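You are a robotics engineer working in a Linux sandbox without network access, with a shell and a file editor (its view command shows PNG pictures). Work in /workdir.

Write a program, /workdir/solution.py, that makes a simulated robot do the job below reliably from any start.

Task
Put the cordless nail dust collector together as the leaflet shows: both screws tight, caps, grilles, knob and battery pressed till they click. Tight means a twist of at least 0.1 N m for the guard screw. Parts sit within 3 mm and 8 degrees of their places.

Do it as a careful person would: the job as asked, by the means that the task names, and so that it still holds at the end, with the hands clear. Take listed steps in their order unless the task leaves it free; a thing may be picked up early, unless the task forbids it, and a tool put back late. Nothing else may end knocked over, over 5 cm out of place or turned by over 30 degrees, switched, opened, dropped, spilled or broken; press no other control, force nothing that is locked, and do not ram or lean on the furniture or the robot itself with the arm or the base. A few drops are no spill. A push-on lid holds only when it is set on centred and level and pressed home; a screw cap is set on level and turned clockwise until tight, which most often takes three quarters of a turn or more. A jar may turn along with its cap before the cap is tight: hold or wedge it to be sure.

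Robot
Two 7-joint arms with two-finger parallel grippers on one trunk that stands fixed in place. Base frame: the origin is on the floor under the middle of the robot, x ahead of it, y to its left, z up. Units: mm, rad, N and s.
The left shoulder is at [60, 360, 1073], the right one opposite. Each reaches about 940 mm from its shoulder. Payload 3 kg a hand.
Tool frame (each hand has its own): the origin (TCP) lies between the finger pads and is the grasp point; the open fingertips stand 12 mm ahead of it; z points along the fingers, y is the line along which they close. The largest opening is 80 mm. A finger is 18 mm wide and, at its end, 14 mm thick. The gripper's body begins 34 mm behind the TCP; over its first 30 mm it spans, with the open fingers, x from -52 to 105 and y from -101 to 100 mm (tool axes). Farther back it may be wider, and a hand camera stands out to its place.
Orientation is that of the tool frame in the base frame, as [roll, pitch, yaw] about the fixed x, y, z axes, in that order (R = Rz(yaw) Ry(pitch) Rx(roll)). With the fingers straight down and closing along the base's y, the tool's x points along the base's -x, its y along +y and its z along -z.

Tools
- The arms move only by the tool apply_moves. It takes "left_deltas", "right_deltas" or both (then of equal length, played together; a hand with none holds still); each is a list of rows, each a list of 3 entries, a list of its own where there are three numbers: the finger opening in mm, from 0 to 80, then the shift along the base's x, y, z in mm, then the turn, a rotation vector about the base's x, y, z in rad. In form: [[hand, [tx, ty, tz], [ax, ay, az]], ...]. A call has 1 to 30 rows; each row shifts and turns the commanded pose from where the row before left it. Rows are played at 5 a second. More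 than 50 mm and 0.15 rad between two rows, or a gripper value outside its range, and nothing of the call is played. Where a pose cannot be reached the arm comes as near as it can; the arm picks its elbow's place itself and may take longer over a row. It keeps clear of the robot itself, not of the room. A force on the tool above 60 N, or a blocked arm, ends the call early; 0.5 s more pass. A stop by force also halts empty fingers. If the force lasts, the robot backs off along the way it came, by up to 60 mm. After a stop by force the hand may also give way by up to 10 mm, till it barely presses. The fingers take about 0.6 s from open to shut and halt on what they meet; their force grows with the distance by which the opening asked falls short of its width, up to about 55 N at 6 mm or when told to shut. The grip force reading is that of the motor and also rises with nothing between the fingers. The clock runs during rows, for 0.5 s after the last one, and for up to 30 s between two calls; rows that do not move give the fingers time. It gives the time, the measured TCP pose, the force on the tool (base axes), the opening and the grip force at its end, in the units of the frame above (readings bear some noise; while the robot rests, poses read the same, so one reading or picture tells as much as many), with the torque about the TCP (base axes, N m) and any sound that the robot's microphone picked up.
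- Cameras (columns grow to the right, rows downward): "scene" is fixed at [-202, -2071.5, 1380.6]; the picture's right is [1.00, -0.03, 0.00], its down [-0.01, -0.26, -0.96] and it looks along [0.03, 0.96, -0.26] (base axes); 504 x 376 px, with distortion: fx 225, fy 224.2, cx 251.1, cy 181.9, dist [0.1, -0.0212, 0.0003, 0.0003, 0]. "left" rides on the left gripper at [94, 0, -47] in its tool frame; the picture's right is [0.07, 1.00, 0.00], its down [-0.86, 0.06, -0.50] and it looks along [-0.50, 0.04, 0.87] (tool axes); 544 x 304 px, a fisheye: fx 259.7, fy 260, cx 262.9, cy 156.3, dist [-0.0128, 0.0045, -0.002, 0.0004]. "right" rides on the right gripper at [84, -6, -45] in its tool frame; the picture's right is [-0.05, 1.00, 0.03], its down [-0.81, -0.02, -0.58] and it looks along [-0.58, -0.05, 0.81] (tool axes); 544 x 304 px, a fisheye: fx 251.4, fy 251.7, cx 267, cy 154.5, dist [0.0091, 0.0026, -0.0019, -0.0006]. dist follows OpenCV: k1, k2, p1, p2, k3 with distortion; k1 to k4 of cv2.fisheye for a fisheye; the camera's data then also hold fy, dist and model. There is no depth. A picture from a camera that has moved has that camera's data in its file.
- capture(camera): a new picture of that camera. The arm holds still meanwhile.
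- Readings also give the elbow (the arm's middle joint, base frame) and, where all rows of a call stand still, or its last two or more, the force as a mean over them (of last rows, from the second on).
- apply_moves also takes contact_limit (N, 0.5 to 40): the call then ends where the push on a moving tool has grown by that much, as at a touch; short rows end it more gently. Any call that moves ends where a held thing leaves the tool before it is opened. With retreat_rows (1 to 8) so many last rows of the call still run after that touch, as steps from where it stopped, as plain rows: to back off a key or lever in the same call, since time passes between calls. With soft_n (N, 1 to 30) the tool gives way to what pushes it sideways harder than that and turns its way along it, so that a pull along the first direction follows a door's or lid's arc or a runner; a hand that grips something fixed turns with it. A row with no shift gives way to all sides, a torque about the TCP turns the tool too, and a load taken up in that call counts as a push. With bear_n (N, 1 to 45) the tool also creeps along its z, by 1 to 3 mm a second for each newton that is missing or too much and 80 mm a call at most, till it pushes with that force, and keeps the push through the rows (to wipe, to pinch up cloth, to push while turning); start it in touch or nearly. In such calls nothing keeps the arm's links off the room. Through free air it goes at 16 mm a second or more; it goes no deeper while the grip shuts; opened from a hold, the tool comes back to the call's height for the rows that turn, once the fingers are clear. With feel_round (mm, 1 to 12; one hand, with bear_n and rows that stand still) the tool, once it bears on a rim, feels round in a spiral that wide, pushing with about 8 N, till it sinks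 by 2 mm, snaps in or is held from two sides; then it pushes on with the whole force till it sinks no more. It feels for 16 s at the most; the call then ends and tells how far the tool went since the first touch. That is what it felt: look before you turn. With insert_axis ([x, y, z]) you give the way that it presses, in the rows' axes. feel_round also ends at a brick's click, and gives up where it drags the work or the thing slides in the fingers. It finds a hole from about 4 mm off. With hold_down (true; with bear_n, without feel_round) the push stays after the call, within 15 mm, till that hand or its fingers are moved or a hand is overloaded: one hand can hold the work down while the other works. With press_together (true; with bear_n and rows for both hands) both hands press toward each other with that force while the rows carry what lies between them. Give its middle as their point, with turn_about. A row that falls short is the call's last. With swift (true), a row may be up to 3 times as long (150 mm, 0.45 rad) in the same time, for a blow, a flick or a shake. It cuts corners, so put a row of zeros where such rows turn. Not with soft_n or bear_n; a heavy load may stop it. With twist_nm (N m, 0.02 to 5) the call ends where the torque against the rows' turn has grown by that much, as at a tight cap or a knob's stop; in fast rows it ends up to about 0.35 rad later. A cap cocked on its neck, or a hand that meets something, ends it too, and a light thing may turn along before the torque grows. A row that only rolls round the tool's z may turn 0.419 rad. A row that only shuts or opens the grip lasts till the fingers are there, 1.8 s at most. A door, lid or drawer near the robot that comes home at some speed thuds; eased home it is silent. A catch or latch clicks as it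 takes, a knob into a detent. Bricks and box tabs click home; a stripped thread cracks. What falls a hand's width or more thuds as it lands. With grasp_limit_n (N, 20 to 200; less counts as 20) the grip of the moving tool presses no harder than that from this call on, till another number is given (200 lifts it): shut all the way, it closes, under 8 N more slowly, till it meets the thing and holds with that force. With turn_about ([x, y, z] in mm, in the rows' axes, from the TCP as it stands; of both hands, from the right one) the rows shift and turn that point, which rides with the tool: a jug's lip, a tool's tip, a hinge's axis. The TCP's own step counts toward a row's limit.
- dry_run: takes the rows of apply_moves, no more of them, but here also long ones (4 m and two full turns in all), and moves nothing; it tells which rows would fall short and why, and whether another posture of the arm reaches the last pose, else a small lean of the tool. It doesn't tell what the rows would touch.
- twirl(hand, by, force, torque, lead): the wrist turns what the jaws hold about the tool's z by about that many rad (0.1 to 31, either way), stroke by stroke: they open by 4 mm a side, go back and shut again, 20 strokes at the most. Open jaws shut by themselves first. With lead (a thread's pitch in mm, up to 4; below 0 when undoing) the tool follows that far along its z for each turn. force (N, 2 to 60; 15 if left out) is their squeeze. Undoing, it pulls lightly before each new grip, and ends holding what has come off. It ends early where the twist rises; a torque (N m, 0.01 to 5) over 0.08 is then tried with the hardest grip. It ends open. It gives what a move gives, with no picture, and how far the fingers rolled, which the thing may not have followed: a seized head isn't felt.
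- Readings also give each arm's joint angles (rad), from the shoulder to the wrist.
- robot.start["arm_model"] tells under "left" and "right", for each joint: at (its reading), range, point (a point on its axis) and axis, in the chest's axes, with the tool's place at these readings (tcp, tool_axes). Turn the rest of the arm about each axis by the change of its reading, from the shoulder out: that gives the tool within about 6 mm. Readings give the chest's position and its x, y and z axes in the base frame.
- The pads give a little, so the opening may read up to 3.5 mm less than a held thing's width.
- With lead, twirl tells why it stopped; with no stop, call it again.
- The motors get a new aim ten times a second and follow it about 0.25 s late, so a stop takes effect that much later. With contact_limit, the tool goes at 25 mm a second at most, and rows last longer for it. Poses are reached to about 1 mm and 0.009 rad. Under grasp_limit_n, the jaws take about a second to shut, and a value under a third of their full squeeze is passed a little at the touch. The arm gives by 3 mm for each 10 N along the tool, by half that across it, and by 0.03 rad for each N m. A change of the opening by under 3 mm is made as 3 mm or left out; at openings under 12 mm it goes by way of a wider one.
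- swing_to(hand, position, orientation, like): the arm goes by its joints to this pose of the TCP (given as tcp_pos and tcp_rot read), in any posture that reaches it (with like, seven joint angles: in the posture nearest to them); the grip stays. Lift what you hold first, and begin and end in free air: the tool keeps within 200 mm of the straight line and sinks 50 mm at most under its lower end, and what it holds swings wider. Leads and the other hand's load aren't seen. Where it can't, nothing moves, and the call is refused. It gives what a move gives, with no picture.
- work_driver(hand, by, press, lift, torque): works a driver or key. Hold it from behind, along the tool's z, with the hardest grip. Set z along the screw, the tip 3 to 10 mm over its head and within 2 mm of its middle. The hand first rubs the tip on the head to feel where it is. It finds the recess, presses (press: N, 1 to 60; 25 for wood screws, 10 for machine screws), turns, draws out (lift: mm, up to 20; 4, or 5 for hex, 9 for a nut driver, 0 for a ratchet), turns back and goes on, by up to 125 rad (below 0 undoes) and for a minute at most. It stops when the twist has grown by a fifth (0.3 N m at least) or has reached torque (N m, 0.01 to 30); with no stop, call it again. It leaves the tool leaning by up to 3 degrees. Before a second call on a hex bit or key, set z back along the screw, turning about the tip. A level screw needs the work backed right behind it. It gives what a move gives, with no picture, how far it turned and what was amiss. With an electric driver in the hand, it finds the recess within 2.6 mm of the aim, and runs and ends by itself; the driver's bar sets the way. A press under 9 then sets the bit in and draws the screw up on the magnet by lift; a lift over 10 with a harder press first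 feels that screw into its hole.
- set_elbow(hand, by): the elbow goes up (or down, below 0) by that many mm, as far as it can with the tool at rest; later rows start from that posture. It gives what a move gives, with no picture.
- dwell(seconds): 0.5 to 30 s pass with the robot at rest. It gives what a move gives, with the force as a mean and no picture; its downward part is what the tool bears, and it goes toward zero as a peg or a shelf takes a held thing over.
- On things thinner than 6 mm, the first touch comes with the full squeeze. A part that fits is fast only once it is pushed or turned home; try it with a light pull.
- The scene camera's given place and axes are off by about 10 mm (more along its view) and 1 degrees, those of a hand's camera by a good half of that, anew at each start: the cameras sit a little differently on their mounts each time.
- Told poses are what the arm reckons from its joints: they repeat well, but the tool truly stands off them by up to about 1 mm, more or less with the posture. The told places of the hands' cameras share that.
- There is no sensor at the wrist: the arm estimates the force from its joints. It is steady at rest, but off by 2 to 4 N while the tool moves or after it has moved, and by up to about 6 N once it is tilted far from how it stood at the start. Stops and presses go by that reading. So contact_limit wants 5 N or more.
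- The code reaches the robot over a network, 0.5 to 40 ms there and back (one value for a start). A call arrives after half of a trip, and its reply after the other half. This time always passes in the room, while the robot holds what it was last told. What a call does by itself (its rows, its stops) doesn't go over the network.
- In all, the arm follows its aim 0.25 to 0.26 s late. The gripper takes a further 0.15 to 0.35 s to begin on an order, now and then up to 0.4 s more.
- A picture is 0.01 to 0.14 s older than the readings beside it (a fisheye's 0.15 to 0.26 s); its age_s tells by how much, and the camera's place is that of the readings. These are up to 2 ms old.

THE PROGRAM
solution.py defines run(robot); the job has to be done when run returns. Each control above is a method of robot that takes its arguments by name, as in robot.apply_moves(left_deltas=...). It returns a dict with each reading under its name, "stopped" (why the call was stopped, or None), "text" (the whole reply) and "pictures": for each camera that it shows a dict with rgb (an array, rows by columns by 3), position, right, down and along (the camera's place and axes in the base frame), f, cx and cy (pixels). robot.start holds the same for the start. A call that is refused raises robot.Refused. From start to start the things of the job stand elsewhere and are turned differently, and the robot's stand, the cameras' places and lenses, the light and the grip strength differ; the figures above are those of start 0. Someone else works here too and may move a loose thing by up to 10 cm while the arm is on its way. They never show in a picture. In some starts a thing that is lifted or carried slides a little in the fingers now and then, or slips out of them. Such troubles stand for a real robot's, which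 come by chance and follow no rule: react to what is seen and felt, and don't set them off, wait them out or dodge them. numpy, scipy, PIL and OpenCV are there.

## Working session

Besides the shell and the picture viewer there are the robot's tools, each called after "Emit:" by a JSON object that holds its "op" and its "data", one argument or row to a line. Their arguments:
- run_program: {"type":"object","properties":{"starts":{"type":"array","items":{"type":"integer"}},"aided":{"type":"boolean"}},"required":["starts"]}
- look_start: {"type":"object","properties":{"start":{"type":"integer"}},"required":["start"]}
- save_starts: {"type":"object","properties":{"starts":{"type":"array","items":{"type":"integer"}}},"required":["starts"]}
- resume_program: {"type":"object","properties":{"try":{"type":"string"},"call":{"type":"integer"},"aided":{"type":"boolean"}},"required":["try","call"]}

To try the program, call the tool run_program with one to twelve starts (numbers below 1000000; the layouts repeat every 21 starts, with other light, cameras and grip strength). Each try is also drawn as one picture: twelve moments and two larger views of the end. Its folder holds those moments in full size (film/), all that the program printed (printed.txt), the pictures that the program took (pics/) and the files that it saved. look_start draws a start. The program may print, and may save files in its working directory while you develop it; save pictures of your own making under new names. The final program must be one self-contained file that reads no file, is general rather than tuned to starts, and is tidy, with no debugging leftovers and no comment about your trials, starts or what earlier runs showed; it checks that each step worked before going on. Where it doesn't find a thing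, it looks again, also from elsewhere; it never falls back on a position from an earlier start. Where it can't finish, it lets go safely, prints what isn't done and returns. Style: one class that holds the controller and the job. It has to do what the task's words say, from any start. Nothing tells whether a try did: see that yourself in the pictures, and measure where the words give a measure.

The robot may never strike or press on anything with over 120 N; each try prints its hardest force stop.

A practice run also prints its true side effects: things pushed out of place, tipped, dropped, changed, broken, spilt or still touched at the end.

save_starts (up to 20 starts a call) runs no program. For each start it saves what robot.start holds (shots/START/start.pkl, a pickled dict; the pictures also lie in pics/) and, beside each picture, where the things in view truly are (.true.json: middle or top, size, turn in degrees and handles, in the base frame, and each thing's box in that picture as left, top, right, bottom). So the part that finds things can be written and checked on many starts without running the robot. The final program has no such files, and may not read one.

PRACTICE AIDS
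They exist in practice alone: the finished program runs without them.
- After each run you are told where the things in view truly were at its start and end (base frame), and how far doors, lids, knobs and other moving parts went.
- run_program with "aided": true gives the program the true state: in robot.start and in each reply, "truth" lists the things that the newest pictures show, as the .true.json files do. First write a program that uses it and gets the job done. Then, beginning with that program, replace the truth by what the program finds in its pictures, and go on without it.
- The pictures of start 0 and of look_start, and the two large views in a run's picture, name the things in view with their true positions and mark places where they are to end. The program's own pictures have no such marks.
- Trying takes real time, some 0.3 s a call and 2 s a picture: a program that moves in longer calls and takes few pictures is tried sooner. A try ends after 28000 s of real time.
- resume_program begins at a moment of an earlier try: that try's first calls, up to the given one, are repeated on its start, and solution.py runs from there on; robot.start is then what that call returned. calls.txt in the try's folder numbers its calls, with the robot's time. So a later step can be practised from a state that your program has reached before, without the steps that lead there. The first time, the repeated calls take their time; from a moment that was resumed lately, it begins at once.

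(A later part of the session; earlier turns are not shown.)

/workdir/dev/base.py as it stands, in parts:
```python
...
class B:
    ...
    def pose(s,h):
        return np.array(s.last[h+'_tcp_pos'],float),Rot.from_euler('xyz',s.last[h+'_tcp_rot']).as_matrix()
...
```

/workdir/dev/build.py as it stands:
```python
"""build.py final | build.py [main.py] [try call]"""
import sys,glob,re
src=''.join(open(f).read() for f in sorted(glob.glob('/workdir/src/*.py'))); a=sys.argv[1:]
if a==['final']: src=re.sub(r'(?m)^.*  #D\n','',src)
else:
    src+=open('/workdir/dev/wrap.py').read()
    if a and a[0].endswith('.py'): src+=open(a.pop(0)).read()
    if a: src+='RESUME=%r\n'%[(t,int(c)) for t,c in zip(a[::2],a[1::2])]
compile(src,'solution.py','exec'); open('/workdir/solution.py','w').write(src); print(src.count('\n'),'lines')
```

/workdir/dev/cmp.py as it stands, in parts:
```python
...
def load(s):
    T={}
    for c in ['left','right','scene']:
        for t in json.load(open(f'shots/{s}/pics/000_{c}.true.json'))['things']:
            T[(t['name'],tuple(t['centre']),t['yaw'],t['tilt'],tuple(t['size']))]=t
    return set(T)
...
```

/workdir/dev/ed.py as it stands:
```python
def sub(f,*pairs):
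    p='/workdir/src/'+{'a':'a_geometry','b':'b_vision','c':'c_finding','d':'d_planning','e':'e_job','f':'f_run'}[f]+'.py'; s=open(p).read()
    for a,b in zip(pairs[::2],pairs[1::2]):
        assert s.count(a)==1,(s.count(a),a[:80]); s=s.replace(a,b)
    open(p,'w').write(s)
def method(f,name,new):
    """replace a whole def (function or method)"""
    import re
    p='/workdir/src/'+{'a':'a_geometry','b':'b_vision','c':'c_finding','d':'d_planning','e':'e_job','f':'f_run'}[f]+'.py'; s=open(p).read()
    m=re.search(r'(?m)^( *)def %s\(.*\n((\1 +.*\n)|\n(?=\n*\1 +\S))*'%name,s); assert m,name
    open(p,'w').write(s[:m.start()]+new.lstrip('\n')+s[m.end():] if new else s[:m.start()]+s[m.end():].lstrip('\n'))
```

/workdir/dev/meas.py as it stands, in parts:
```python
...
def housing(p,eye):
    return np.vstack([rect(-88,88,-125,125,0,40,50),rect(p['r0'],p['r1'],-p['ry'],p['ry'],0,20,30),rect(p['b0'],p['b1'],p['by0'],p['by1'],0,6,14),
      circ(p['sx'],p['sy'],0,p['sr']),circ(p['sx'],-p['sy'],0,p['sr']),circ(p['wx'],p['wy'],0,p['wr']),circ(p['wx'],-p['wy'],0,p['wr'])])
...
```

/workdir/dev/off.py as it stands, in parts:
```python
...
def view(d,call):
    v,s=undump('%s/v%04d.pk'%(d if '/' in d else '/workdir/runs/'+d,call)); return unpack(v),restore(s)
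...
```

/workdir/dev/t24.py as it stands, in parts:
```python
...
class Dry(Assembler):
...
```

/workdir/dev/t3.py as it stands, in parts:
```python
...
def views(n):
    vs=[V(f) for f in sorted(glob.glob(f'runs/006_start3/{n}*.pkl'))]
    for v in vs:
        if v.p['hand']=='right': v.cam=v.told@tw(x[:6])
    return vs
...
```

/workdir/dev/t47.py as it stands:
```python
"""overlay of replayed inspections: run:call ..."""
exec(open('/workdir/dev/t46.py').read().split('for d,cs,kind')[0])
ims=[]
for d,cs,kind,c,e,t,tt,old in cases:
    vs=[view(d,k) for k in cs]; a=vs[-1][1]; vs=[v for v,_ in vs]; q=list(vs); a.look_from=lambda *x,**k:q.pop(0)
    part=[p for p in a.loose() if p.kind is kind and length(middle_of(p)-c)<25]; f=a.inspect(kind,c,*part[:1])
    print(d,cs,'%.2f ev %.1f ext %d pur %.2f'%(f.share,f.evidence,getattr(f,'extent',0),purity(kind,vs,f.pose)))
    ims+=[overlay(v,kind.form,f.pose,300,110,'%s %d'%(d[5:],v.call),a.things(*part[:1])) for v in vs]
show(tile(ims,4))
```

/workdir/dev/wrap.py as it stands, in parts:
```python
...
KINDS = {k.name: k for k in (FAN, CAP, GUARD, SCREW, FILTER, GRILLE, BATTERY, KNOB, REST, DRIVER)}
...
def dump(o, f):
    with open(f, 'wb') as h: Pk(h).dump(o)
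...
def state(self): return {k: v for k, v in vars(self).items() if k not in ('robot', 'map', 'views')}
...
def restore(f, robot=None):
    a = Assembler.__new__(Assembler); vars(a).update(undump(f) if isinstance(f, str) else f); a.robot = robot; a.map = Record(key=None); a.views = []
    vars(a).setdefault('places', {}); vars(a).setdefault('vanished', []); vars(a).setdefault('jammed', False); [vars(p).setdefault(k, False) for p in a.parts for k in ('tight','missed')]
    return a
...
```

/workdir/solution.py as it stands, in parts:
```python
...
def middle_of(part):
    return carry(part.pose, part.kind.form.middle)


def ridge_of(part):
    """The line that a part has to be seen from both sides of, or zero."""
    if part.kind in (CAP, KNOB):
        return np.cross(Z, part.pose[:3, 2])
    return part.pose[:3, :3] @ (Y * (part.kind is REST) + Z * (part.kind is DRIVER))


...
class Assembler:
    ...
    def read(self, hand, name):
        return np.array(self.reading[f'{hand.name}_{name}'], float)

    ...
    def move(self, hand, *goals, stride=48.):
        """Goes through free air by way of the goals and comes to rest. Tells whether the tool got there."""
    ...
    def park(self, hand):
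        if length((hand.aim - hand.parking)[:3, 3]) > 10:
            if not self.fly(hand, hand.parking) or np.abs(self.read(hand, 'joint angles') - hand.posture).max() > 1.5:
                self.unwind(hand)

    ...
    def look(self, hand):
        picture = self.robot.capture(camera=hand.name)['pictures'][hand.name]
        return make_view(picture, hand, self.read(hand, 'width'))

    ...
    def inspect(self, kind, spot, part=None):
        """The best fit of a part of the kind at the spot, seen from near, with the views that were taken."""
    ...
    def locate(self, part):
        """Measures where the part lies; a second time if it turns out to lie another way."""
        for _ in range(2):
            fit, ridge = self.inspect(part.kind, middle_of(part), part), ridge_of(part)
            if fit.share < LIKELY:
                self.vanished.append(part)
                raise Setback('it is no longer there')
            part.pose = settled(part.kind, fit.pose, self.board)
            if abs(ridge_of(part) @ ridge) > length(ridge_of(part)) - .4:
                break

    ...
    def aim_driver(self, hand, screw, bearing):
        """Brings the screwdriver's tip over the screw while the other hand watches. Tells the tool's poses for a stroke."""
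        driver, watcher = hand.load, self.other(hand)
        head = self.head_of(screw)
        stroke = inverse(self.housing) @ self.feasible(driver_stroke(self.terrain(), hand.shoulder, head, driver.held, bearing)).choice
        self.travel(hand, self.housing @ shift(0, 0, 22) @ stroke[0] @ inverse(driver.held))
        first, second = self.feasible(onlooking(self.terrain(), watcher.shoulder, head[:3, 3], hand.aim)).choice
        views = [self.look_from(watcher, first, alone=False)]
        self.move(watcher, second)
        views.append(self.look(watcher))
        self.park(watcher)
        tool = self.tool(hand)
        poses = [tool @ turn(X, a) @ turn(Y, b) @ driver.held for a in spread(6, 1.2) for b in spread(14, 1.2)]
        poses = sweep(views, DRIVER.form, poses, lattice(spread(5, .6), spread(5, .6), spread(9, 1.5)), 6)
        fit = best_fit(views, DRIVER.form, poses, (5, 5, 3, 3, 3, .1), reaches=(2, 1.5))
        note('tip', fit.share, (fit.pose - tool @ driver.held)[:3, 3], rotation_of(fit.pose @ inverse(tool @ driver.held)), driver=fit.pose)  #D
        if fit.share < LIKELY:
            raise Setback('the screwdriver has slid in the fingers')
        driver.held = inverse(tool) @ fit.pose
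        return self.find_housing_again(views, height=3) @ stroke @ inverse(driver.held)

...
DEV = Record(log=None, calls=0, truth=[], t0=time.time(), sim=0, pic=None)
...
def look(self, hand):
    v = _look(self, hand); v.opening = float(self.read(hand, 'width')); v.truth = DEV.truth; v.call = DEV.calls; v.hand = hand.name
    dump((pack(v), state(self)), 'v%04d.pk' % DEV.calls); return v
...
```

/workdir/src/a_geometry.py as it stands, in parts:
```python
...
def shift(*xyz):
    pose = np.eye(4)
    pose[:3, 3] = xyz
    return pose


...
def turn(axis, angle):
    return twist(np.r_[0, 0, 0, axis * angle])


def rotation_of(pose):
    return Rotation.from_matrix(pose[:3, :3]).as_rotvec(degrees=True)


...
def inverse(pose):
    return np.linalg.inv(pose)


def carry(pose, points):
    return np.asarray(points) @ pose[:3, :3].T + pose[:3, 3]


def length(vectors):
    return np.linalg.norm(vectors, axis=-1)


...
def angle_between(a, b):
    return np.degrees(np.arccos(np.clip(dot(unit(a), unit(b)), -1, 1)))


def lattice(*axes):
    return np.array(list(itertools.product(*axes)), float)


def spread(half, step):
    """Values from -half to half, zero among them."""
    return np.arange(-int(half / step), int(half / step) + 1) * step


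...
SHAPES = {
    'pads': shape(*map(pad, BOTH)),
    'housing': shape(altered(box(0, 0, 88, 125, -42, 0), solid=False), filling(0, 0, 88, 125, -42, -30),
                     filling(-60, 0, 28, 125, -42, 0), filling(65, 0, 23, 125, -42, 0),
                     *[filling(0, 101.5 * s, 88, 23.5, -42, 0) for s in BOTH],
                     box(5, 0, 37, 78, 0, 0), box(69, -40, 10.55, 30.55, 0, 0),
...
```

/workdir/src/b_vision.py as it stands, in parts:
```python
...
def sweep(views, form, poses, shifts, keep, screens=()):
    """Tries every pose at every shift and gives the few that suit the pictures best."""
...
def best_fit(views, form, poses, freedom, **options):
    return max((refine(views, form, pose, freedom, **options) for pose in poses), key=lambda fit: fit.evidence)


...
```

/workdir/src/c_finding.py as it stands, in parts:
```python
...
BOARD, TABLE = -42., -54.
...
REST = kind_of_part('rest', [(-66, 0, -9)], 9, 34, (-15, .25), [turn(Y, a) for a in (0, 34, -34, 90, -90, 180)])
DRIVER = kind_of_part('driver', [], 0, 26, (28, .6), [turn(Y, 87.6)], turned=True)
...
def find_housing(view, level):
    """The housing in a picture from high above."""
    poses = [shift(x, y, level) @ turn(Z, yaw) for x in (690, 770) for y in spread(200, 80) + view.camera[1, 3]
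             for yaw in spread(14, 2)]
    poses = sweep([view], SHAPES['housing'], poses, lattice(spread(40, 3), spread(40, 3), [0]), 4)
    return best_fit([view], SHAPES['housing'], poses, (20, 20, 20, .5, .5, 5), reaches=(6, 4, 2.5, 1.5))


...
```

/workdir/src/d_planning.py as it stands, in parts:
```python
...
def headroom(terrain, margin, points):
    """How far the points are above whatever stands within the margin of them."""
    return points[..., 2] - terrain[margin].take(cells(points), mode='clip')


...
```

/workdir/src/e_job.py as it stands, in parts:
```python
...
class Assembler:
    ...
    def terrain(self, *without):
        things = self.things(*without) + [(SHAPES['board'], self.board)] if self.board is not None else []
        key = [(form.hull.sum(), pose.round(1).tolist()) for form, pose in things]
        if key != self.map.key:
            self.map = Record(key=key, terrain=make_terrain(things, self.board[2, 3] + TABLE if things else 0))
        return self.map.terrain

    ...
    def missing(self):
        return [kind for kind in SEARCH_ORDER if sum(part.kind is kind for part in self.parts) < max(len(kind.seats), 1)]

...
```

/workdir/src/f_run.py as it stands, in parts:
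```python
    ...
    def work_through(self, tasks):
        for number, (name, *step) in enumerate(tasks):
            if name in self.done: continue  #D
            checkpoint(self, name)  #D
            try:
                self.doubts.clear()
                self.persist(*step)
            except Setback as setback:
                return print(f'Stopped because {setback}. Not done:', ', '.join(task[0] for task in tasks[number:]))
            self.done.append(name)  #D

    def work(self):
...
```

```bash
cd /workdir && python3 dev/t47.py 0 052_start70:505; grep "find filter" runs/052_start70/log.txt | cut -c1-170; cat src/c_finding.py
```

```text
runs/052_start70 [503, 505] 0.82 ev 6.3 ext 145 pur 0.77
#34 find filter 0.78 0.77 filter@[ 812. -384.  740.] err[0.3 0.9 0. ] t1/0
#34 find filter 0.77 0.32 filter@[ 837. -252.  740.] err[-0.5  1.1  0. ] t1/0
#532 find filter 0.77 0.77 0.77 0.77 filter@[ 769. -251.  741.] err[-0.2  1.   0.6] t0/0
#532 find filter 0.77 0.77 0.69 filter@[ 761. -360.  740.] err[-0.4  1.6  0.1] t1/0


# ---------------------------------------------------------------- the parts
# Heights are measured from the housing's top. A part's own frame stands at its foot, turned as when assembled.

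BOARD, TABLE = -42., -54.
UPRIGHT, ON_SIDE, UPSIDE_DOWN = (turn(Y, a) for a in (0, 90, 180))


def kind_of_part(name, seats, entry, breadth, tint=None, attitudes=(UPRIGHT,), turned=False, clicks=False):
    """entry: how far above its seat the part begins to fit. tint: its hue and saturation. turned: it is round."""
    form = SHAPES[name]
    return Record(name=name, form=form, seats=[shift(*seat) for seat in seats], entry=entry, breadth=breadth, tint=tint,
                  attitudes=attitudes, turned=turned, clicks=clicks, small=form.radius < 20, height=form.hull[:, 2].max(),
                  spins=np.array([turn(Z, a) for a in range(0, 360, 10 if turned else 180)]))


ANY_WAY_UP = (UPRIGHT, ON_SIDE, UPSIDE_DOWN)
FAN = kind_of_part('fan', [(5, -41, -30), (5, 41, -30)], 24, 60, (-150, .45), turned=True)
CAP = kind_of_part('cap', [(5, -41, -11.5), (5, 41, -11.5)], 5.5, 17, (-2, .8), ANY_WAY_UP, turned=True, clicks=True)
GUARD = kind_of_part('guard', [(5, 0, 0)], 7, 86)
SCREW = kind_of_part('screw', [(5, 94, 0), (5, -94, 0)], 4, 11, None, (turn(Y, 74), UPSIDE_DOWN), turned=True)
FILTER = kind_of_part('filter', [(5, 41, 4), (5, -41, 4)], 6, 50, (41, .22))
GRILLE = kind_of_part('grille', [(5, 41, 17), (5, -41, 17)], 7, 50, clicks=True)
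BATTERY = kind_of_part('battery', [(69, -40, -24)], 24, 40, (135, .25), (UPRIGHT, ON_SIDE), clicks=True)
KNOB = kind_of_part('knob', [(69, 70, 1.7)], 9.5, 26, None, ANY_WAY_UP, turned=True, clicks=True)
REST = kind_of_part('rest', [(-66, 0, -9)], 9, 34, (-15, .25), [turn(Y, a) for a in (0, 34, -34, 90, -90, 180)])
DRIVER = kind_of_part('driver', [], 0, 26, (28, .6), [turn(Y, 87.6)], turned=True)


# ---------------------------------------------------------------- finding the parts

PLAN_CELL = 1.5
PLAN = lattice(spread(270, PLAN_CELL) + 40, spread(600, PLAN_CELL), [BOARD + 4]).reshape(361, 801, 3)


def find_housing(view, level):
    """The housing in a picture from high above."""
    poses = [shift(x, y, level) @ turn(Z, yaw) for x in (690, 770) for y in spread(200, 80) + view.camera[1, 3]
             for yaw in spread(14, 2)]
    poses = sweep([view], SHAPES['housing'], poses, lattice(spread(40, 3), spread(40, 3), [0]), 4)
    return best_fit([view], SHAPES['housing'], poses, (20, 20, 20, .5, .5, 5), reaches=(6, 4, 2.5, 1.5))


def find_leaflet(views, housing):
    """The leaflet's pose. It leans back behind the board, whose edge must not be taken for its foot."""
    screens = [(SHAPES['housing'], housing), (shape(filling(0, 0, 165, 450, TABLE, BOARD + 3)), housing)]
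    poses = [housing @ shift(200, y, -50) @ turn(Z, yaw) @ turn(Y, -55) for y in spread(140, 70) for yaw in spread(16, 2)]
    poses = sweep(views, SHAPES['leaflet'], poses, lattice(spread(32, 2), spread(36, 3), [0]), 6, screens)
    return best_fit(views, SHAPES['leaflet'], poses, (10, 10, .3, .1, .1, 3), screens=screens).pose


def levelled(pose):
    return shift(*pose[:3, 3]) @ turn(Z, np.degrees(np.arctan2(pose[1, 0], pose[0, 0])))


def colours(view, board, things):
    """The view's colours as logarithms, measured against the board's grey."""
    if not hasattr(view, 'colour'):
        points = carry(board, lattice(spread(150, 8), spread(430, 8), [BOARD]))
        pixels, colour = project(view, points), np.log(blur(view.image, .7) + 8)
        bare = in_sight(view, points) & (sample(cover(view, things, 2), pixels) == 0)
        view.colour = colour - np.median(sample(colour, pixels)[bare] if bare.sum() > 20 else colour.reshape(-1, 3), 0)
    return view.colour


def likeness(kind, colour):
    """From 0 to 1: how much the colours are that of the kind of part."""
    chroma = colour @ np.exp(2j * np.pi * np.arange(3) / 3).astype(np.complex64)
    if kind.tint is None:
        return np.clip(2 - np.abs(chroma) / .15, 0, 1) * (np.clip(-colour.mean(-1), 0, 1) if kind is GUARD else 1)
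    chroma = chroma * np.exp(-1j * np.radians(kind.tint[0])) / kind.tint[1]
    return np.clip(chroma.real - 1.3 * np.abs(chroma.imag), 0, 1) * np.clip(3.2 - chroma.real, 0, 1)


def cue(kind, colour, free):
    """A map that peaks where a part of the kind may lie, from colours laid out on the board's plane."""
    size, light, match = kind.breadth / PLAN_CELL, colour.mean(-1), likeness(kind, colour) * free
    if kind.tint or kind is GUARD:
        return blur(match, .3 * size) - cv2.blur(match, (int(2.5 * size),) * 2)
    across, down = np.gradient(light)
    grain = (across + 1j * down) ** 2 * match
    if kind is KNOB:
        grain /= np.abs(grain) + 4e-4
        offsets = lattice(spread(13, 1), spread(13, 1)).reshape(27, 27, 2) @ (1, 1j)
        ring = np.exp(2j * np.angle(offsets) - (np.abs(offsets) - size / 2) ** 2 / 2) / (8 * size)
        roundness = cv2.filter2D(grain.real, -1, ring.real) + cv2.filter2D(grain.imag, -1, ring.imag)
        return blur(cv2.dilate(np.maximum(roundness, 0) ** 2, disc(2)), 1.5) * match
    striped = np.hypot(blur(grain.real, .3 * size), blur(grain.imag, .3 * size))
    if kind is GRILLE:
        return 4 * np.sqrt(striped)
    speckled = np.sqrt(np.maximum(blur(np.abs(grain), .3 * size) - 1.1 * striped, 0))
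    return 6 * np.sqrt(speckled * blur(cv2.morphologyEx(light, cv2.MORPH_TOPHAT, disc(4)) * free, .3 * size))


def likely_spots(kind, views, board, things, area, count):
    """The most promising places for a part of the kind within an area of the plan, apart from the things known."""
    total, weights = np.zeros((2,) + PLAN.shape[:2])
    points = carry(board, PLAN)
    things = [(form, pose) for form, pose in things if kind.small or form is not SHAPES['blocks']]
    for view in views:
        pixels, ray = project(view, points), view.camera[:3, 3] - points
        free = in_picture(view, pixels) & (sample(cover(view, [*things, *view.screens], 2), pixels) == 0)
        weight = (ray[..., 2] * 9e4 / length(ray) ** 3) ** 2 * blur(free, .15 * min(kind.breadth, 30)) ** 6
        total += weight * cue(kind, sample(colours(view, board, things), pixels), free)
        weights += weight
    merit = total / (weights + .05) * area
    spots, least = [], max(.08, .25 * merit.max())
    while len(spots) < count and merit.max() > least:
        peak, cut = np.unravel_index(merit.argmax(), merit.shape), .45 * merit.max()
        around = length(points - points[peak]) < 1.6 * kind.form.radius
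        labels = cv2.connectedComponents((around & (merit > cut)).astype(np.uint8))[1]
        blob = labels == labels[peak]
        spots.append(np.average(points[blob], 0, merit[blob] - cut * (kind.form.radius < 60)))
        merit[blob | (length(points - spots[-1]) < min(1.2 * kind.form.radius + 4, 2 * kind.breadth))] = 0
    return spots


def best_views(views, point, count, things=()):
    seeing = [v for v in views if in_sight(v, point + lattice(*[spread(6, 6)] * 3), things).mean() > .3]
    return sorted(seeing, key=lambda v: length(v.camera[:3, 3] - point))[:count]


def nearby(things, point, distance):
    return [(form, pose) for form, pose in things if length(carry(pose, form.hull) - point).min() < distance]


def purity(kind, views, pose):
    """From 0 to 1: how well the colours inside the part's outline suit its kind."""
    values = np.concatenate([likeness(kind, v.colour[cover(v, [(kind.form, pose)]) > 0]) for v in views])
    return values.sum() / (len(values) + 5)


def clutter(views, thing):
    """How much the pictures glint just outside a thing's outline."""
    halos = [v.glint[cover(v, [thing], 8) > cover(v, [thing], 3)] for v in views]
    return np.mean([halo.sum() / (len(halo) + 1) for halo in halos])


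def resting(form, pose, spot, level):
    """The pose moved so that the shape's middle is over the spot and its lowest point at the level."""
    return shift(*(spot - carry(pose, form.middle))[:2], level - carry(pose, form.hull)[:, 2].min()) @ pose


def lies(form, attitude, yaws, terrain, spot):
    """The poses in which the shape comes to rest near the spot when it is let down in the attitude."""
    around = spread(form.radius + 16, 3)
    count = 6 * (np.ptp(headroom(terrain, 0, spot + lattice(around, around, [0]))) > 3)
    angles = np.minimum(9, 800 / np.ptp(carry(attitude, form.hull), axis=0)[1::-1])
    tilts = np.array([twist([0, 0, 0, *steps * angles, 0]) for steps in lattice(spread(count, 1), spread(count, 1))])
    places, found = cells(spot + lattice(spread(16, 8), spread(16, 8), [0])) - cells(spot), {}
    for yaw in yaws:
        poses = turn(Z, yaw) @ tilts @ attitude @ shift(*-form.middle)
        points = spot + carry_each(poses, form.sparse)[:, None]
        falls = (np.float32(points[..., 2]) - terrain[0].take(cells(points) + places[:, None], mode='clip')).min(-1)
        for place, lowest in enumerate((carry_each(poses, form.balance[None])[..., 2] - falls).argmin(0)):
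            for tilt in (lowest, len(tilts) // 2):
                found[yaw, tilt, round(falls[tilt, place] / 4)] = shift(*spot - falls[tilt, place] * Z) @ poses[tilt]
    return list(found.values())


def likeliest(kind, views, things, fits, otherwise):
    """The best of the fits that have the kind's colours and lie outside the other things."""
    core = (kind.form.sparse + kind.form.balance) / 2
    fits = [fit for fit in fits if purity(kind, views, fit.pose) > (.12 if kind is DRIVER else .3)
            and all(inside(*thing, carry(fit.pose, core)).mean() < .2 for thing in things)]
    return max([otherwise, *fits], key=lambda fit: fit.evidence)


def examine(kind, views, board, things, terrain, spot, span):
    """The best fit of a part of the kind within the span of the spot, over all the ways in which it can lie."""
    for view in views:
        colours(view, board, things)
    form, views = kind.form, best_views(views, spot + 12 * Z * (not kind.small), 5, things)
    things, fits = nearby(things, spot, form.radius + 60), []
    if form.shiny:
        metal = [thing for thing in things if thing[0] is DRIVER.form]
        beside = [thing for thing in things if not hidden(*thing, spot, spot[None] - 50 * Z).any()]
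        views = [altered(v, glint=v.glint * (cover(v, metal, 11) + cover(v, beside, 2) == 0)) for v in views]
    shifts = lattice(*[spread(span, .6 + .018 * form.radius)] * 2, [0])
    freedom = (4, 4, .7, .5, .5, 10) if kind.small else (4, 4, 3, 5, 5, 6)
    for attitude in kind.attitudes if views else []:
        yaws = np.arange(0, 360 if kind.turned else 180, min(15, 300 / form.radius))
        poses = lies(form, attitude, [0] if kind.turned and abs(attitude[2, 2]) > .99 else yaws, terrain, spot)
        if kind in (GUARD, REST):
            poses = sorted(poses, key=lambda pose: -purity(kind, views[:2], pose))[:16 + len(poses) // 12]
        fits.append(best_fit(views, form, sweep(views[:3], form, poses, shifts, 2 + len(poses) // 60, things), freedom, screens=things))
        if form.shiny:
            fits[-1].share -= 2.2 * clutter(views, (form, fits[-1].pose))
    return likeliest(kind, views[:3], things, fits, Record(pose=shift(*spot), share=0, evidence=-np.inf))


def fit_askew(kind, views, things, fit):
    """A better fit near the given one, if the part turns out to lie steeply tilted."""
    form, best = kind.form, fit
    things = nearby(things, fit.pose[:3, 3], form.radius + 60)
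    for span, step, reach in ((90, 15, 15), (14, 7, 6)):
        middle = shift(*carry(best.pose, form.middle))
        poses = [middle @ twist(np.r_[0, 0, length(tilt[:2]) / 7, tilt]) @ inverse(middle) @ best.pose
                 for tilt in lattice(spread(span, step), spread(span, step), spread(7, 7)) if length(tilt) < 1.15 * span]
        poses = sweep(views, form, poses, lattice(*[spread(reach, reach / 8)] * 3), 10, things)
        best = likeliest(kind, views, things, [refine(views, form, pose, (4, 4, 4, 8, 8, 8), screens=things) for pose in poses], best)
    return best if best.evidence > 1.2 * fit.evidence else fit


def fit_in_seat(kind, views, seat, things):
    """The fit of a part that is in the seat, or on its way into it."""
    depth = kind.entry / 2
    return follow(views, kind.form, shift(0, 0, depth) @ seat, (1, 1, depth), [0], (.7, .7, 1, 1, 1, 1), things)


def settled(kind, pose, board):
    """The pose set exactly on the board or the table, if it nearly rests there."""
    ups = np.array([(attitude @ spin)[2, :3] for attitude in kind.attitudes for spin in kind.spins]) @ pose[:3, :3].T
    up = ups[ups[:, 2].argmax()]
    upright = turn(unit(np.cross(up, Z)), angle_between(up, Z)) @ pose
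    for level in (BOARD, TABLE):
        exact = resting(kind.form, upright, carry(pose, kind.form.middle), board[2, 3] + level)
        if length(carry(exact, kind.form.hull) - carry(pose, kind.form.hull)).max() < 3.5 + kind.form.radius / 80:
            return exact
    return pose


def label_up(views, pose, things):
    """The battery's pose, turned end for end if its lettering is not at the top."""
    lettering = 0
    for view, face in itertools.product(views, BOTH):
        ends = [carry(pose, lattice([10 * face], spread(22, .5), 23 + end * np.arange(9, 19, .5))) for end in BOTH]
        ray = view.camera[:3, 3] - pose[:3, 3]
        facing = face * unit(ray) @ pose[:3, 0]
        if facing > .3 and all(in_sight(view, end[::37], things).all() for end in ends):
            top, bottom = (sample(view.image, project(view, end))[:, 0].std() for end in ends)
            lettering += facing * (top - bottom)
    return pose if lettering >= 0 else pose @ shift(0, 0, 46) @ turn(X, 180)
```

View /workdir/v/a.png

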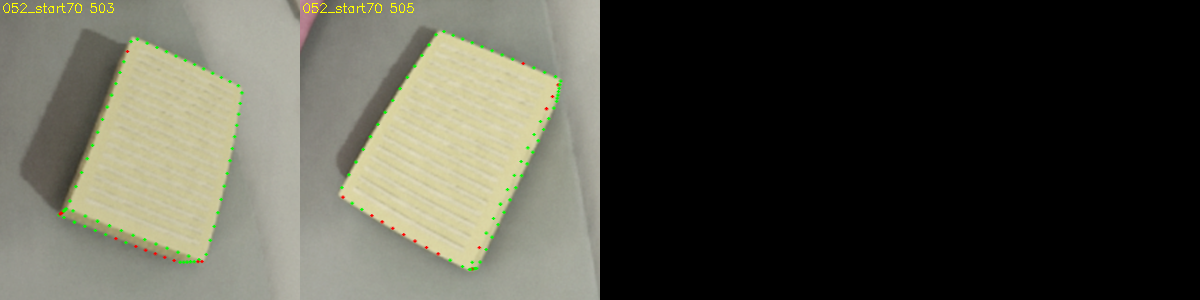

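```bash
cd /workdir && python3 - <<'E'
exec(open('/workdir/dev/ed.py').read())
sub('e','''a second time if it turns out to lie another way."""
        for _ in range(2):
            fit, ridge = self.inspect(part.kind, middle_of(part), part), ridge_of(part)
''','''a second time if it turns out to lie elsewhere or another way."""
        for _ in range(2):
            spot, ridge = middle_of(part), ridge_of(part)
            fit = self.inspect(part.kind, spot, part)
''','''            if abs(ridge_of(part) @ ridge) > length(ridge_of(part)) - .4:
''','''            if length(middle_of(part) - spot) < 12 and abs(ridge_of(part) @ ridge) > length(ridge_of(part)) - .4:
''','''        views.append(self.look(watcher))
        self.park(watcher)
''','''        views.append(self.look(watcher))
        self.move(watcher, first)
        self.park(watcher)
''')
E
python3 dev/build.py final; python3 -m pyflakes solution.py 2>&1 | head; python3 - <<'E'
import ast,re,collections
s=open('/workdir/solution.py').read(); t=ast.parse(s); words=collections.Counter(re.findall(r'\w+',re.sub(r'(?s)""".*?"""','',s)))
for n in ast.walk(t):
    if isinstance(n,(ast.FunctionDef,ast.ClassDef)) and words[n.name]<2: print('unused def',n.name)
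    if isinstance(n,ast.Name) and isinstance(n.ctx,ast.Store) and words[n.id]<2: print('unused name',n.id)
    if isinstance(n,ast.keyword) and n.arg and words[n.arg]<2: print('kw once',n.arg)
    if isinstance(n,ast.alias) and words[(n.asname or n.name).split('.')[0]]<2: print('import',n.name)
    if isinstance(n,ast.FunctionDef):
        loads={x.id for x in ast.walk(n) if isinstance(x,ast.Name) and isinstance(x.ctx,ast.Load)}
        for a in [a.arg for a in n.args.args]+[x.id for x in ast.walk(n) if isinstance(x,ast.Name) and isinstance(x.ctx,ast.Store)]:
            if a not in loads and a not in('_','self'): print('unused local',n.name,a)
print(max(map(len,s.split('\n'))), sum(len(l)>130 for l in s.split('\n')), re.findall(r'note\(|checkpoint|DEV|open\(|truth|print\(',s))
E
cat src/a_geometry.py
```

```text
2010 lines
python3.13: No module named pyflakes
unused def __init__
unused local work_through name
kw once borderMode
kw once loss
kw once f_scale
kw once orientation
kw once like
kw once feel_round
kw once insert_axis
142 23 ['print(']
"""Puts the cordless nail dust collector together.

Lengths are in mm, forces in N, and angles in degrees unless a name says otherwise.
A pose is a 4 x 4 matrix in the robot's base frame.
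"""
import itertools
import re
from contextlib import suppress
from types import SimpleNamespace as Record

import cv2
import numpy as np
from scipy.optimize import least_squares
from scipy.spatial.distance import cdist
from scipy.spatial.transform import Rotation

X, Y, Z = np.eye(3)
BOTH = (1, -1)


# ---------------------------------------------------------------- poses

def shift(*xyz):
    pose = np.eye(4)
    pose[:3, 3] = xyz
    return pose


def twist(vector):
    """A pose from a shift and a rotation vector."""
    pose = shift(*vector[:3])
    pose[:3, :3] = cv2.Rodrigues(np.radians(np.asarray(vector[3:6], float)))[0]
    return pose


def turn(axis, angle):
    return twist(np.r_[0, 0, 0, axis * angle])


def rotation_of(pose):
    return Rotation.from_matrix(pose[:3, :3]).as_rotvec(degrees=True)


def untwist(pose):
    return np.r_[pose[:3, 3], rotation_of(pose)]


def inverse(pose):
    return np.linalg.inv(pose)


def carry(pose, points):
    return np.asarray(points) @ pose[:3, :3].T + pose[:3, 3]


def length(vectors):
    return np.linalg.norm(vectors, axis=-1)


def unit(vectors):
    return vectors / (length(vectors)[..., None] + 1e-9)


def dot(a, b):
    return (a * b).sum(-1)


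def angle_between(a, b):
    return np.degrees(np.arccos(np.clip(dot(unit(a), unit(b)), -1, 1)))


def lattice(*axes):
    return np.array(list(itertools.product(*axes)), float)


def spread(half, step):
    """Values from -half to half, zero among them."""
    return np.arange(-int(half / step), int(half / step) + 1) * step


# ---------------------------------------------------------------- shapes
# A shape is a list of convex pieces. Each piece holds samples of its edges:
# place, direction, the normals of the two faces that meet there, and the edge's rounding.

SLABS = unit(np.array([(np.cos(a), np.sin(a), 0) for a in np.arange(6) * np.pi / 6]
                      + [(0, 0, 1), (1, 0, 1), (-1, 0, 1), (0, 1, 1), (0, -1, 1)]))


def piece(edges, solid=True):
    edges = np.array(edges, float)
    place, first, second, rounding = edges[:, :3], edges[:, 6:9], edges[:, 9:12], edges[:, 12:]
    hull = np.vstack([place + rounding * n for n in (first, second, unit(first + second))])
    reach = hull @ SLABS.T
    return Record(edges=edges, solid=solid, hull=np.unique(hull.round(2), axis=0),
                  low=reach.min(0) + .5, high=reach.max(0) - .5)


def along(low, high):
    count = int(np.clip(np.sqrt(high - low) * 1.7, 3, 28))
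    return low + (high - low) * (np.arange(count) + .5) / count


def box(x, y, half_x, half_y, bottom, top, rounding=0.):
    """A block; without height it is the outline of an opening in a top face."""
    ends = np.array([[x - half_x, y - half_y, bottom], [x + half_x, y + half_y, top]]) + [[rounding], [-rounding]]
    axes, edges = np.eye(3), []
    for run, a, b in ((0, 1, 2), (1, 0, 2), (2, 0, 1)):
        for i, j in itertools.product((0, 1), (0, 1)):
            if top > bottom or (run < 2 and j):
                second = axes[b] * (2 * j - 1)
                first = axes[a] * (2 * i - 1) if top > bottom else second
                corner = axes[a] * ends[i, a] + axes[b] * ends[j, b]
                edges += [np.r_[corner + axes[run] * s, axes[run], first, second, rounding] for s in along(*ends[:, run])]
    return piece(edges, top > bottom)


def rim(x, y, z, radius, facing, rounding=0., wall=True):
    count = 4 * int(2 + 1.2 * np.sqrt(radius))
    spokes = [turn(Z, 360 * i / count)[:3, 0] for i in range(count)]
    return [np.r_[(x, y, z - facing * rounding) + spoke * (radius - rounding), np.cross(Z, spoke),
                  spoke if wall else Z * facing, Z * facing, rounding] for spoke in spokes]


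def cylinder(x, y, radius, bottom, top, rounding=0., widening=0.):
    flanks = [np.r_[x, y, z, Z * side, np.zeros(6), radius + widening * (z - bottom) / (top - bottom)]
              for side in BOTH for z in along(bottom + rounding, top - rounding)]
    return piece(rim(x, y, bottom, radius, -1, rounding) + rim(x, y, top, radius + widening, 1, rounding) + flanks)


def rod(radius, bottom, top):
    """A thin cylinder, of which only the flanks show."""
    flanks = [np.r_[0, 0, z, Z * side, np.zeros(6), radius] for side in BOTH for z in np.arange(bottom + 1, top, 1.8)]
    return altered(cylinder(0, 0, radius, bottom, top), edges=np.array(flanks))


def hole(x, y, z, radius, facing=1):
    return piece(rim(x, y, z, radius, facing, wall=False), solid=False)


def altered(record, **changes):
    return Record(**{**vars(record), **changes})


def filling(*sizes):
    """A block that hides what is behind it and shows no edges of its own."""
    return altered(box(*sizes), edges=np.zeros((0, 13)))


def shape(*pieces, shiny=False):
    solids = [p for p in pieces if p.solid]
    hull = np.vstack([p.hull for p in solids])
    middle = (hull.min(0) + hull.max(0)) / 2
    pieces = solids + [p for p in pieces if not p.solid]
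    return Record(shiny=shiny, edges=np.vstack([p.edges for p in pieces]), pieces=pieces, solids=solids, hull=hull,
                  owner=np.repeat(np.arange(len(pieces)), [len(p.edges) for p in pieces]),
                  middle=middle, radius=length(hull - middle).max(), sparse=hull[::len(hull) // 200 + 1],
                  balance=np.average([p.hull.mean(0) for p in solids], 0, [np.ptp(p.hull, axis=0).prod() for p in solids]),
                  low=np.array([p.low for p in solids]), high=np.array([p.high for p in solids]))


def joined(members):
    """One shape from several, each shifted to its place."""
    return shape(*[altered(p, edges=p.edges + np.r_[place, np.zeros(10)], hull=p.hull + place,
                           low=p.low + SLABS @ place, high=p.high + SLABS @ place)
                   for form, place in members for p in form.pieces])


def hidden(form, pose, eye, points):
    """For each point and each solid piece of the shape: whether the piece hides the point from the eye."""
    back = inverse(pose)
    start = carry(back, eye) @ SLABS.T
    run = (carry(back, points) @ SLABS.T - start)[:, None] + 1e-9
    near, far = (form.low - start) / run, (form.high - start) / run
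    enter, leave = np.minimum(near, far).max(-1), np.maximum(near, far).min(-1)
    return (enter < leave) & (enter < 1) & (leave > 0)


def inside(form, pose, points):
    reach = (carry(inverse(pose), points) @ SLABS.T)[:, None]
    return ((reach > form.low) & (reach < form.high)).all(-1).any(-1)


def fingers(opening):
    return shape(*[box(0, s * (opening / 2 + 7.3), 9.3, 8, -12, 12.7) for s in BOTH],
                 *[box(0, s * (opening / 2 + 14), 12, 15, -60, -6) for s in BOTH])


def pad(side):
    """The edges of an open finger's pad that its own camera sees."""
    return piece([np.r_[8.5, side * y, z, Y, X, X, 0] for y in np.arange(41.5, 49) for z in (-7.2, 9.8)]
                 + [np.r_[8.5, side * 49.5, z, Z, X, X, 0] for z in np.arange(-5.5, 9.5, 1.5)]
                 + [np.r_[-8.5, side * 40, z, Z, X, X, 0] for z in (-6, -4.5, -3, 5.5, 7, 8.5)])


SHAPES = {
    'pads': shape(*map(pad, BOTH)),
    'housing': shape(altered(box(0, 0, 88, 125, -42, 0), solid=False), filling(0, 0, 88, 125, -42, -30),
                     filling(-60, 0, 28, 125, -42, 0), filling(65, 0, 23, 125, -42, 0),
                     *[filling(0, 101.5 * s, 88, 23.5, -42, 0) for s in BOTH],
                     box(5, 0, 37, 78, 0, 0), box(69, -40, 10.55, 30.55, 0, 0),
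                     *[cylinder(5, 41 * s, 3, -30, -6) for s in BOTH],
                     *[hole(5, 94 * s, 0, 3.25) for s in BOTH], *[hole(-66, 55 * s, 0, 4.5) for s in BOTH],
                     *[cylinder(5 + 30 * s, -94 * s, 3, 0, 7) for s in BOTH], cylinder(69, 70, 3, 0, 11)),
    'board': shape(box(-5, 0, 165, 440, -54, -42), box(-45, -205, 12, 40, -42, -26), box(-110, 310, 14, 75, -42, -31),
                   *[hole(-45, -205 + 22 * s, -26, 3.5) for s in BOTH],
                   *[hole(-110, 310 + 55 * s, -31, 4.7) for s in BOTH]),
    'blocks': shape(box(-45, -205, 12, 40, -42, -26), box(-110, 310, 14, 75, -42, -31)),
    'leaflet': shape(box(160, 0, 160, 210, -6, 0)),
    'fan': shape(cylinder(0, 0, 33, 0, 8), cylinder(0, 0, 9, 8, 18), hole(0, 0, 18, 3.3)),
    'cap': shape(cylinder(0, 0, 8.35, 0, 10, .7), hole(0, 0, 0, 3.2, -1)),
    'guard': shape(box(0, 0, 43, 106, 0, 4), box(0, 0, 18, 4, 4, 24, 1),
                   *[box(0, 41 * s, 38.5, 28.5, 4, 10) for s in BOTH],
                   *[hole(x * s, -94 * s, 4, 3.4) for s in BOTH for x in (0, 30)]),
    'screw': shape(cylinder(0, 0, 1.7, 0, 2.5), cylinder(0, 0, 2.7, 2.5, 11), cylinder(0, 0, 5.2, 11, 15, .3),
                   hole(0, 0, 15, 3), shiny=True),
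    'filter': shape(box(0, 0, 35, 25, 0, 20)),
    'grille': shape(box(0, 0, 38, 28, 0, 11), *[box(x, 0, 2.75, 21.5, 11, 11) for x in spread(28, 9.2)]),
    'battery': shape(box(0, 0, 10, 30, 0, 46)),
    'knob': shape(cylinder(0, 0, 13, 0, 16, 1.3), hole(0, 0, 0, 3.2, -1)),
    'rest': shape(box(0, 0, 17, 85, 9, 33, 7.8), *[cylinder(0, 55 * s, 4, 0, 9) for s in BOTH]),
    'driver': shape(rod(1.2, 0, 2), rod(2.4, 2, 13.5), rod(2.7, 13.5, 98),
                    cylinder(0, 0, 13.4, 98, 126, 6), cylinder(0, 0, 12.8, 120, 146, 0, 2.9),
                    cylinder(0, 0, 15.6, 142, 186, 2.1, 1.2), cylinder(0, 0, 17, 170, 204, 16)),
}
```

```bash
cd /workdir && grep -l Traceback runs/0{4,5}*/log.txt; python3 - <<'E'
exec(open('/workdir/dev/ed.py').read())
sub('f','''        for number, (name, *step) in enumerate(tasks):
''','''        for number, (_, *step) in enumerate(tasks):
            name = _  #D
''')
E
cat > dev/t50.py <<'E'
"""wider housing search on the first views"""
exec(open('/workdir/dev/off.py').read())
def fh(view, level):
    poses = [shift(x, y, level) @ turn(Z, yaw) for x in (620, 700, 780, 860) for y in spread(200, 80) + view.camera[1, 3]
             for yaw in spread(24, 2)]
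    poses = sweep([view], SHAPES['housing'], poses, lattice(spread(40, 3), spread(40, 3), [0]), 8)
    return best_fit([view], SHAPES['housing'], poses, (20, 20, 20, .5, .5, 5), reaches=(6, 4, 2.5, 1.5))
for d in sorted(glob.glob('runs/04[3-9]_start*')+glob.glob('runs/05*_start*')):
    f=sorted(glob.glob(d+'/v*.pk'))[0]; v,a=view(d,int(f[-7:-3])); L=a.hands[0].shoulder[2]-300; o=find_housing(v,L); t=time.time(); n=fh(v,L)
    print('%s %.2f/%.2f d%.0f'%(d.split('start')[1],o.share,n.share,length((o.pose-n.pose)[:3,3])),end='; ')
print(time.time()-t)
E
python3 dev/t50.py
```

```text
1 0.87/0.87 d0; 10 0.87/0.87 d0; 11 0.88/0.88 d0; 12 0.86/0.86 d0; 14 0.84/0.84 d0; 15 0.85/0.85 d0; 20 0.88/0.88 d0; 3 0.85/0.85 d0; 42 0.84/0.84 d0; 5 0.84/0.84 d0; 8 0.86/0.86 d0; 9 0.86/0.85 d0; 10 0.87/0.87 d0; 8 0.86/0.86 d0; 11 0.88/0.88 d0; 14 0.84/0.84 d0; 15 0.86/0.86 d0; 17 0.85/0.85 d0; 19 0.86/0.86 d0; 3 0.85/0.85 d0; 42 0.84/0.83 d0; 5 0.86/0.86 d0; 11 0.88/0.88 d0; 13 0.87/0.87 d0; 14 0.85/0.84 d0; 18 0.86/0.86 d0; 42 0.84/0.84 d0; 5 0.85/0.85 d0; 6 0.85/0.85 d0; 22 0.87/0.87 d0; 23 0.87/0.87 d0; 24 0.85/0.86 d0; 25 0.82/0.82 d0; 27 0.88/0.88 d0; 28 0.87/0.87 d0; 29 0.85/0.85 d0; 28 0.88/0.88 d0; 30 0.84/0.84 d0; 31 0.86/0.86 d0; 33 0.82/0.82 d0; 36 0.84/0.84 d0; 37 0.90/0.90 d0; 38 0.87/0.87 d0; 28 0.87/0.87 d0; 33 0.81/0.81 d0; 36 0.85/0.85 d0; 39 0.88/0.88 d0; 41 0.85/0.86 d0; 43 0.86/0.86 d0; 44 0.85/0.85 d0; 28 0.86/0.86 d0; 33 0.81/0.81 d0; 36 0.85/0.85 d0; 39 0.88/0.88 d0; 41 0.86/0.86 d0; 44 0.87/0.87 d0; 45 0.83/0.83 d0; 46 0.86/0.86 d0; 47 0.85/0.85 d0; 48 0.89/0.89 d0; 49 0.82/0.82 d0; 50 0.84/0.84 d0; 51 0.87/0.87 d0; 52 0.87/0.87 d0; 62 0.82/0.82 d0; 53 0.86/0.86 d0; 54 0.87/0.87 d0; 55 0.87/0.87 d0; 56 0.86/0.86 d0; 57 0.84/0.84 d0; 58 0.85/0.85 d0; 59 0.86/0.86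 d0; 70 0.84/0.84 d0; 5.763279676437378
```

```bash
cd /workdir; python3 - <<'E'
exec(open('/workdir/dev/ed.py').read())
if 'for x in (690, 770)' in open('/workdir/src/c_finding.py').read():
    sub('c','''for x in (690, 770) for y in spread(200, 80) + view.camera[1, 3]
             for yaw in spread(14, 2)]''','''for x in spread(120, 80) + 740 for y in spread(200, 80) + view.camera[1, 3]
             for yaw in spread(24, 2)]'''.replace('spread(120, 80) + 740','range(620, 900, 80)'),"lattice(spread(40, 3), spread(40, 3), [0]), 4)","lattice(spread(40, 3), spread(40, 3), [0]), 8)")
E
grep -n -A6 "def find_housing" src/c_finding.py; grep -n -A3 "def work_through" src/f_run.py
cat > dev/t51.py <<'E'
"""layouts in the housing frame, from the state after the survey"""
exec(open('/workdir/dev/off.py').read())
S={}
for d in sorted(glob.glob('runs/04[2-9]_start*')+glob.glob('runs/05*_start*')):
    C=sorted(glob.glob(d+'/ck*.pk'))
    if len(C)>2 and C[0].endswith('0000.pk'):
        a=restore(C[1])
        if not a.missing(): S[int(d.split('start')[1])%21]=C[1]
print(len(S)); pickle.dump(S,open('dev/layouts.pk','wb'))
for k in KINDS.values():
    R=[(*carry(inverse(a.housing),middle_of(p))[:2].round().astype(int),int(angle_between(p.pose[:3,2],Z))) for a in map(restore,S.values()) for p in a.parts if p.kind is k]
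    print(k.name,' '.join('%d,%d%s'%(x,y,'/%d'%t if t else '') for x,y,t in sorted(R,key=lambda r:r[1])))
print([(*a.housing[:2,3].astype(int).tolist(),int(rotation_of(a.housing)[2])) for a in map(restore,S.values())])
E
python3 dev/t51.py
```

```text
37:def find_housing(view, level):
38-    """The housing in a picture from high above."""
39-    poses = [shift(x, y, level) @ turn(Z, yaw) for x in range(620, 900, 80) for y in spread(200, 80) + view.camera[1, 3]
40-             for yaw in spread(24, 2)]
41-    poses = sweep([view], SHAPES['housing'], poses, lattice(spread(40, 3), spread(40, 3), [0]), 8)
42-    return best_fit([view], SHAPES['housing'], poses, (20, 20, 20, .5, .5, 5), reaches=(6, 4, 2.5, 1.5))
43-
30:    def work_through(self, tasks):
31-        for number, (_, *step) in enumerate(tasks):
32-            name = _  #D
33-            if name in self.done: continue  #D
21
fan -160,58 -164,60 -167,117 -133,124 -151,127 -157,129 -161,153 -31,193 64,206 -61,246 -31,251 -3,252 -8,257 -30,263 -41,266 -32,280 -41,281 -19,287 -25,287 -157,295 -17,303 0,314 -29,339 -49,354 -24,381 -12,382 -29,383 -33,387 -37,397 -33,398 -164,399 -23,399 -8,403 -2,414 4,419 -89,419 -30,423 -62,425 -66,426 -32,426 -21,431 -8,437
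cap -96,-159 -122,-61 -136,-58 -157,-32 -148,-15 -182,-13 115,31 -159,40 -124,52 -154,77 -149,93 -181,105 131,118 -112,124 -150,137 -139,140 125,142 -14,151 66,151 -94,164 -178,166/90 -21,167 51,168 29,175 45,175 -129,196 -75,202 -158,205 -120,217 -148,218 -144,253 -145,276 -56,288 -197,311/179 -155,313 -168,316 -60,342 -161,357 64,362 -21,368 -18,372 25,439
guard 77,274 98,280 86,283 107,286 82,288 84,290 104,299 98,303 99,307 94,309 146,310 141,312 117,315 129,319 141,329 114,329 155,332 105,363 140,369 128,375 84,400
screw -48,-471/74 154,-404/32 75,-384/74 39,-383/74 34,-379/74 -1,-350/74 96,-341/74 44,-336/74 -69,-332/74 -47,-323/74 -33,-309/74 -33,-292/74 -51,-287/74 42,-278/74 -62,-278/74 154,-277/20 172,-275/73 -78,-217/74 35,-204/74 65,-179/74 -83,-154/73 -118,-147/74 21,-146/74 58,-146/74 -148,-121/74 -144,-121/73 111,-108/74 -117,-101/74 -149,-101/73 124,-47/74 124,-46/74 -144,-29/73 -193,-20/73 -136,-11/74 121,13/74 126,20/74 -195,20/74 145,32/74 134,43/74 -154,45/74 -147,63/74 155,89/74
filter -67,-394 78,-340 75,-328 137,-325 85,-313 -61,-310 113,-308 107,-307 117,-307 91,-305 135,-303 -16,-302 139,-300 142,-300 45,-299 85,-298 134,-290 80,-290 98,-289 16,-287 174,-285/17 86,-265 24,-247 62,-212 76,-210 66,-208 88,-205 104,-197 95,-197 114,-195 68,-189 7,-187 46,-182 110,-181 76,-180 38,-179 89,-179 107,-178 85,-178 98,-177 115,-173 -135,-111
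grille 102,-448/12 -7,-447/12 92,-445/20 -1,-445/14 104,-438 -10,-434 -7,-434 121,-432 86,-431 63,-430 133,-429 61,-429 -72,-428 -6,-425 -39,-422 121,-421 119,-419 83,-417 134,-415 -22,-412 162,-410/13 -43,-404 92,-401 79,-400 114,-398 -40,-398 157,-398 -24,-397 -5,-396 85,-392 -35,-392 -45,-390 118,-386 -3,-378 -29,-377 117,-369 111,-368 0,-360 124,-298 77,-193 0,-181 -166,-90
battery 82,-432/90 63,-367/89 24,-321/89 2,-303/90 -63,-293/89 48,-292/89 -9,-291/89 -26,-290/89 -9,-284 -31,-280/89 21,-271 4,-261/90 -139,-131/90 123,-123/90 -143,-116/90 129,-107/89 -133,-103/90 -133,-58/90 -154,-47/89 -157,19/89 131,28/90
knob 54,-335 -81,-313 -57,-309 -53,-295 -48,-292 -52,-270 -64,-263 -72,-253 -4,-236 -10,-199 10,-185 -145,-150 -163,-147 -140,-96 126,-75 -151,-27 116,5 -149,12 -123,22 -148,94 145,98
rest -169,90 -131,110 -108,176 -164,211/18 -90,250/2 -79,258 -159,286/33 -112,297 -108,302 -158,308 -110,310 -110,310 -110,310 -110,310 -162,325 -108,327 -171,329/29 -153,331/34 -194,369/90 -41,384 -134,392/26
driver -120,-287/87 -120,-287/87 -120,-287/87 -121,-287/87 -120,-287/87 -120,-287/87 -120,-286/87 -121,-286/87 -119,-286/87 -120,-286/86 -120,-286/87 -120,-286/87 -121,-286/87 -120,-286/87 -120,-286/87 -120,-286/87 -120,-285/87 -120,-285/87 -120,-285/87 -120,-285/85 -121,-285/87
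[(743, -20, -2), (746, -125, -5), (730, -211, -4), (723, -78, 0), (717, -40, 0), (744, -89, 1), (748, -105, -5), (742, -114, 0), (770, -71, 4), (769, -27, 5), (746, -53, 3), (731, -143, 0), (728, -66, 1), (719, -160, 0), (740, -147, -6), (726, -74, -5), (745, -81, 4), (739, -128, -3), (719, -54, -4), (714, -131, -1), (732, -132, -1)]
```

```bash
cd /workdir && cat > dev/t52.py <<'E'
"""dry planning on made-up layouts: t52.py from to"""
exec(open('/workdir/dev/t24.py').read().split('for n in sys.argv')[0])
L=[restore(f) for f in pickle.load(open('dev/layouts.pk','rb')).values()]; F=list(pickle.load(open('dev/layouts.pk','rb')).values())
def made_up(seed):
    r=np.random.default_rng(seed); a=restore(F[r.integers(21)]); todo=[p for p in a.parts if p.kind is not DRIVER]; a.parts=[p for p in a.parts if p.kind is DRIVER]
    for p in sorted(todo,key=lambda p:-p.kind.form.radius):
        T=a.terrain(); k=p.kind
        for _ in range(500):
            b=L[r.integers(21)]; Q=[q for q in b.parts if q.kind is k]; rel=inverse(b.housing)@Q[r.integers(len(Q))].pose; m=carry(rel,k.form.middle)
            flat=abs(carry(rel,k.form.hull)[:,2].min()-BOARD)<.01
            if flat:
                rel=shift(*m+np.r_[r.uniform(-18,18,2),0])@turn(Z,r.uniform(-25,25) if k is REST else r.uniform(0,360))@shift(*-m)@rel; m=carry(rel,k.form.middle)
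                if abs(m[0]+5)>160 or abs(m[1])>436: continue
            h=carry(a.housing@rel,np.vstack([k.form.hull,(k.form.hull+k.form.middle)/2,k.form.middle])); low=h.copy(); low[:,2]=a.housing[2,3]+BOARD
            if headroom(T,4,low).min()>-2.5: p.pose=a.housing@rel; a.parts.append(p); break
    return a
if __name__=='__main__':
  for n in range(int(sys.argv[1]),int(sys.argv[2])):
    a=made_up(n); dump(state(a),'dev/stock%d.pk'%n); a.__class__=Dry; DEV.log=io.StringIO(); out=[]; t0=time.time()
    def persist(s,step,*x):
        for k in range(3):
            try: return step(*x)
            except Setback as e: out.append('SET:%s:%s'%(x[0].name if x else step.__name__,str(e)[:12])); why=e
        out.append('FAIL'); dump(state(s),'dev/stock%d.pk'%(n+10000)); raise why
    Dry.persist=persist
    try: a.work()
    except Exception: out.append('CRASH '+traceback.format_exc()[-300:])
    print(n,'%.0fs'%(time.time()-t0),*out,flush=True)
E
python3 dev/t52.py 1000 1002; (nohup nice python3 dev/t52.py 1002 1080 > dev/dry1.txt 2>&1 &); python3 dev/build.py final
```

```text
1000 32s resL4(0,0)> [-70] scrR15(0,0)> scrL6(0,74) scrR12(32,32)> d2 d1 filR4(0,0)> batR11(0,0)> batR6(45,45)> [70]
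1001 39s resL7(10,0)> scrR13(10,10)> d2 d1 filR4(0,0)> batR7(20,63)>
2010 lines
```

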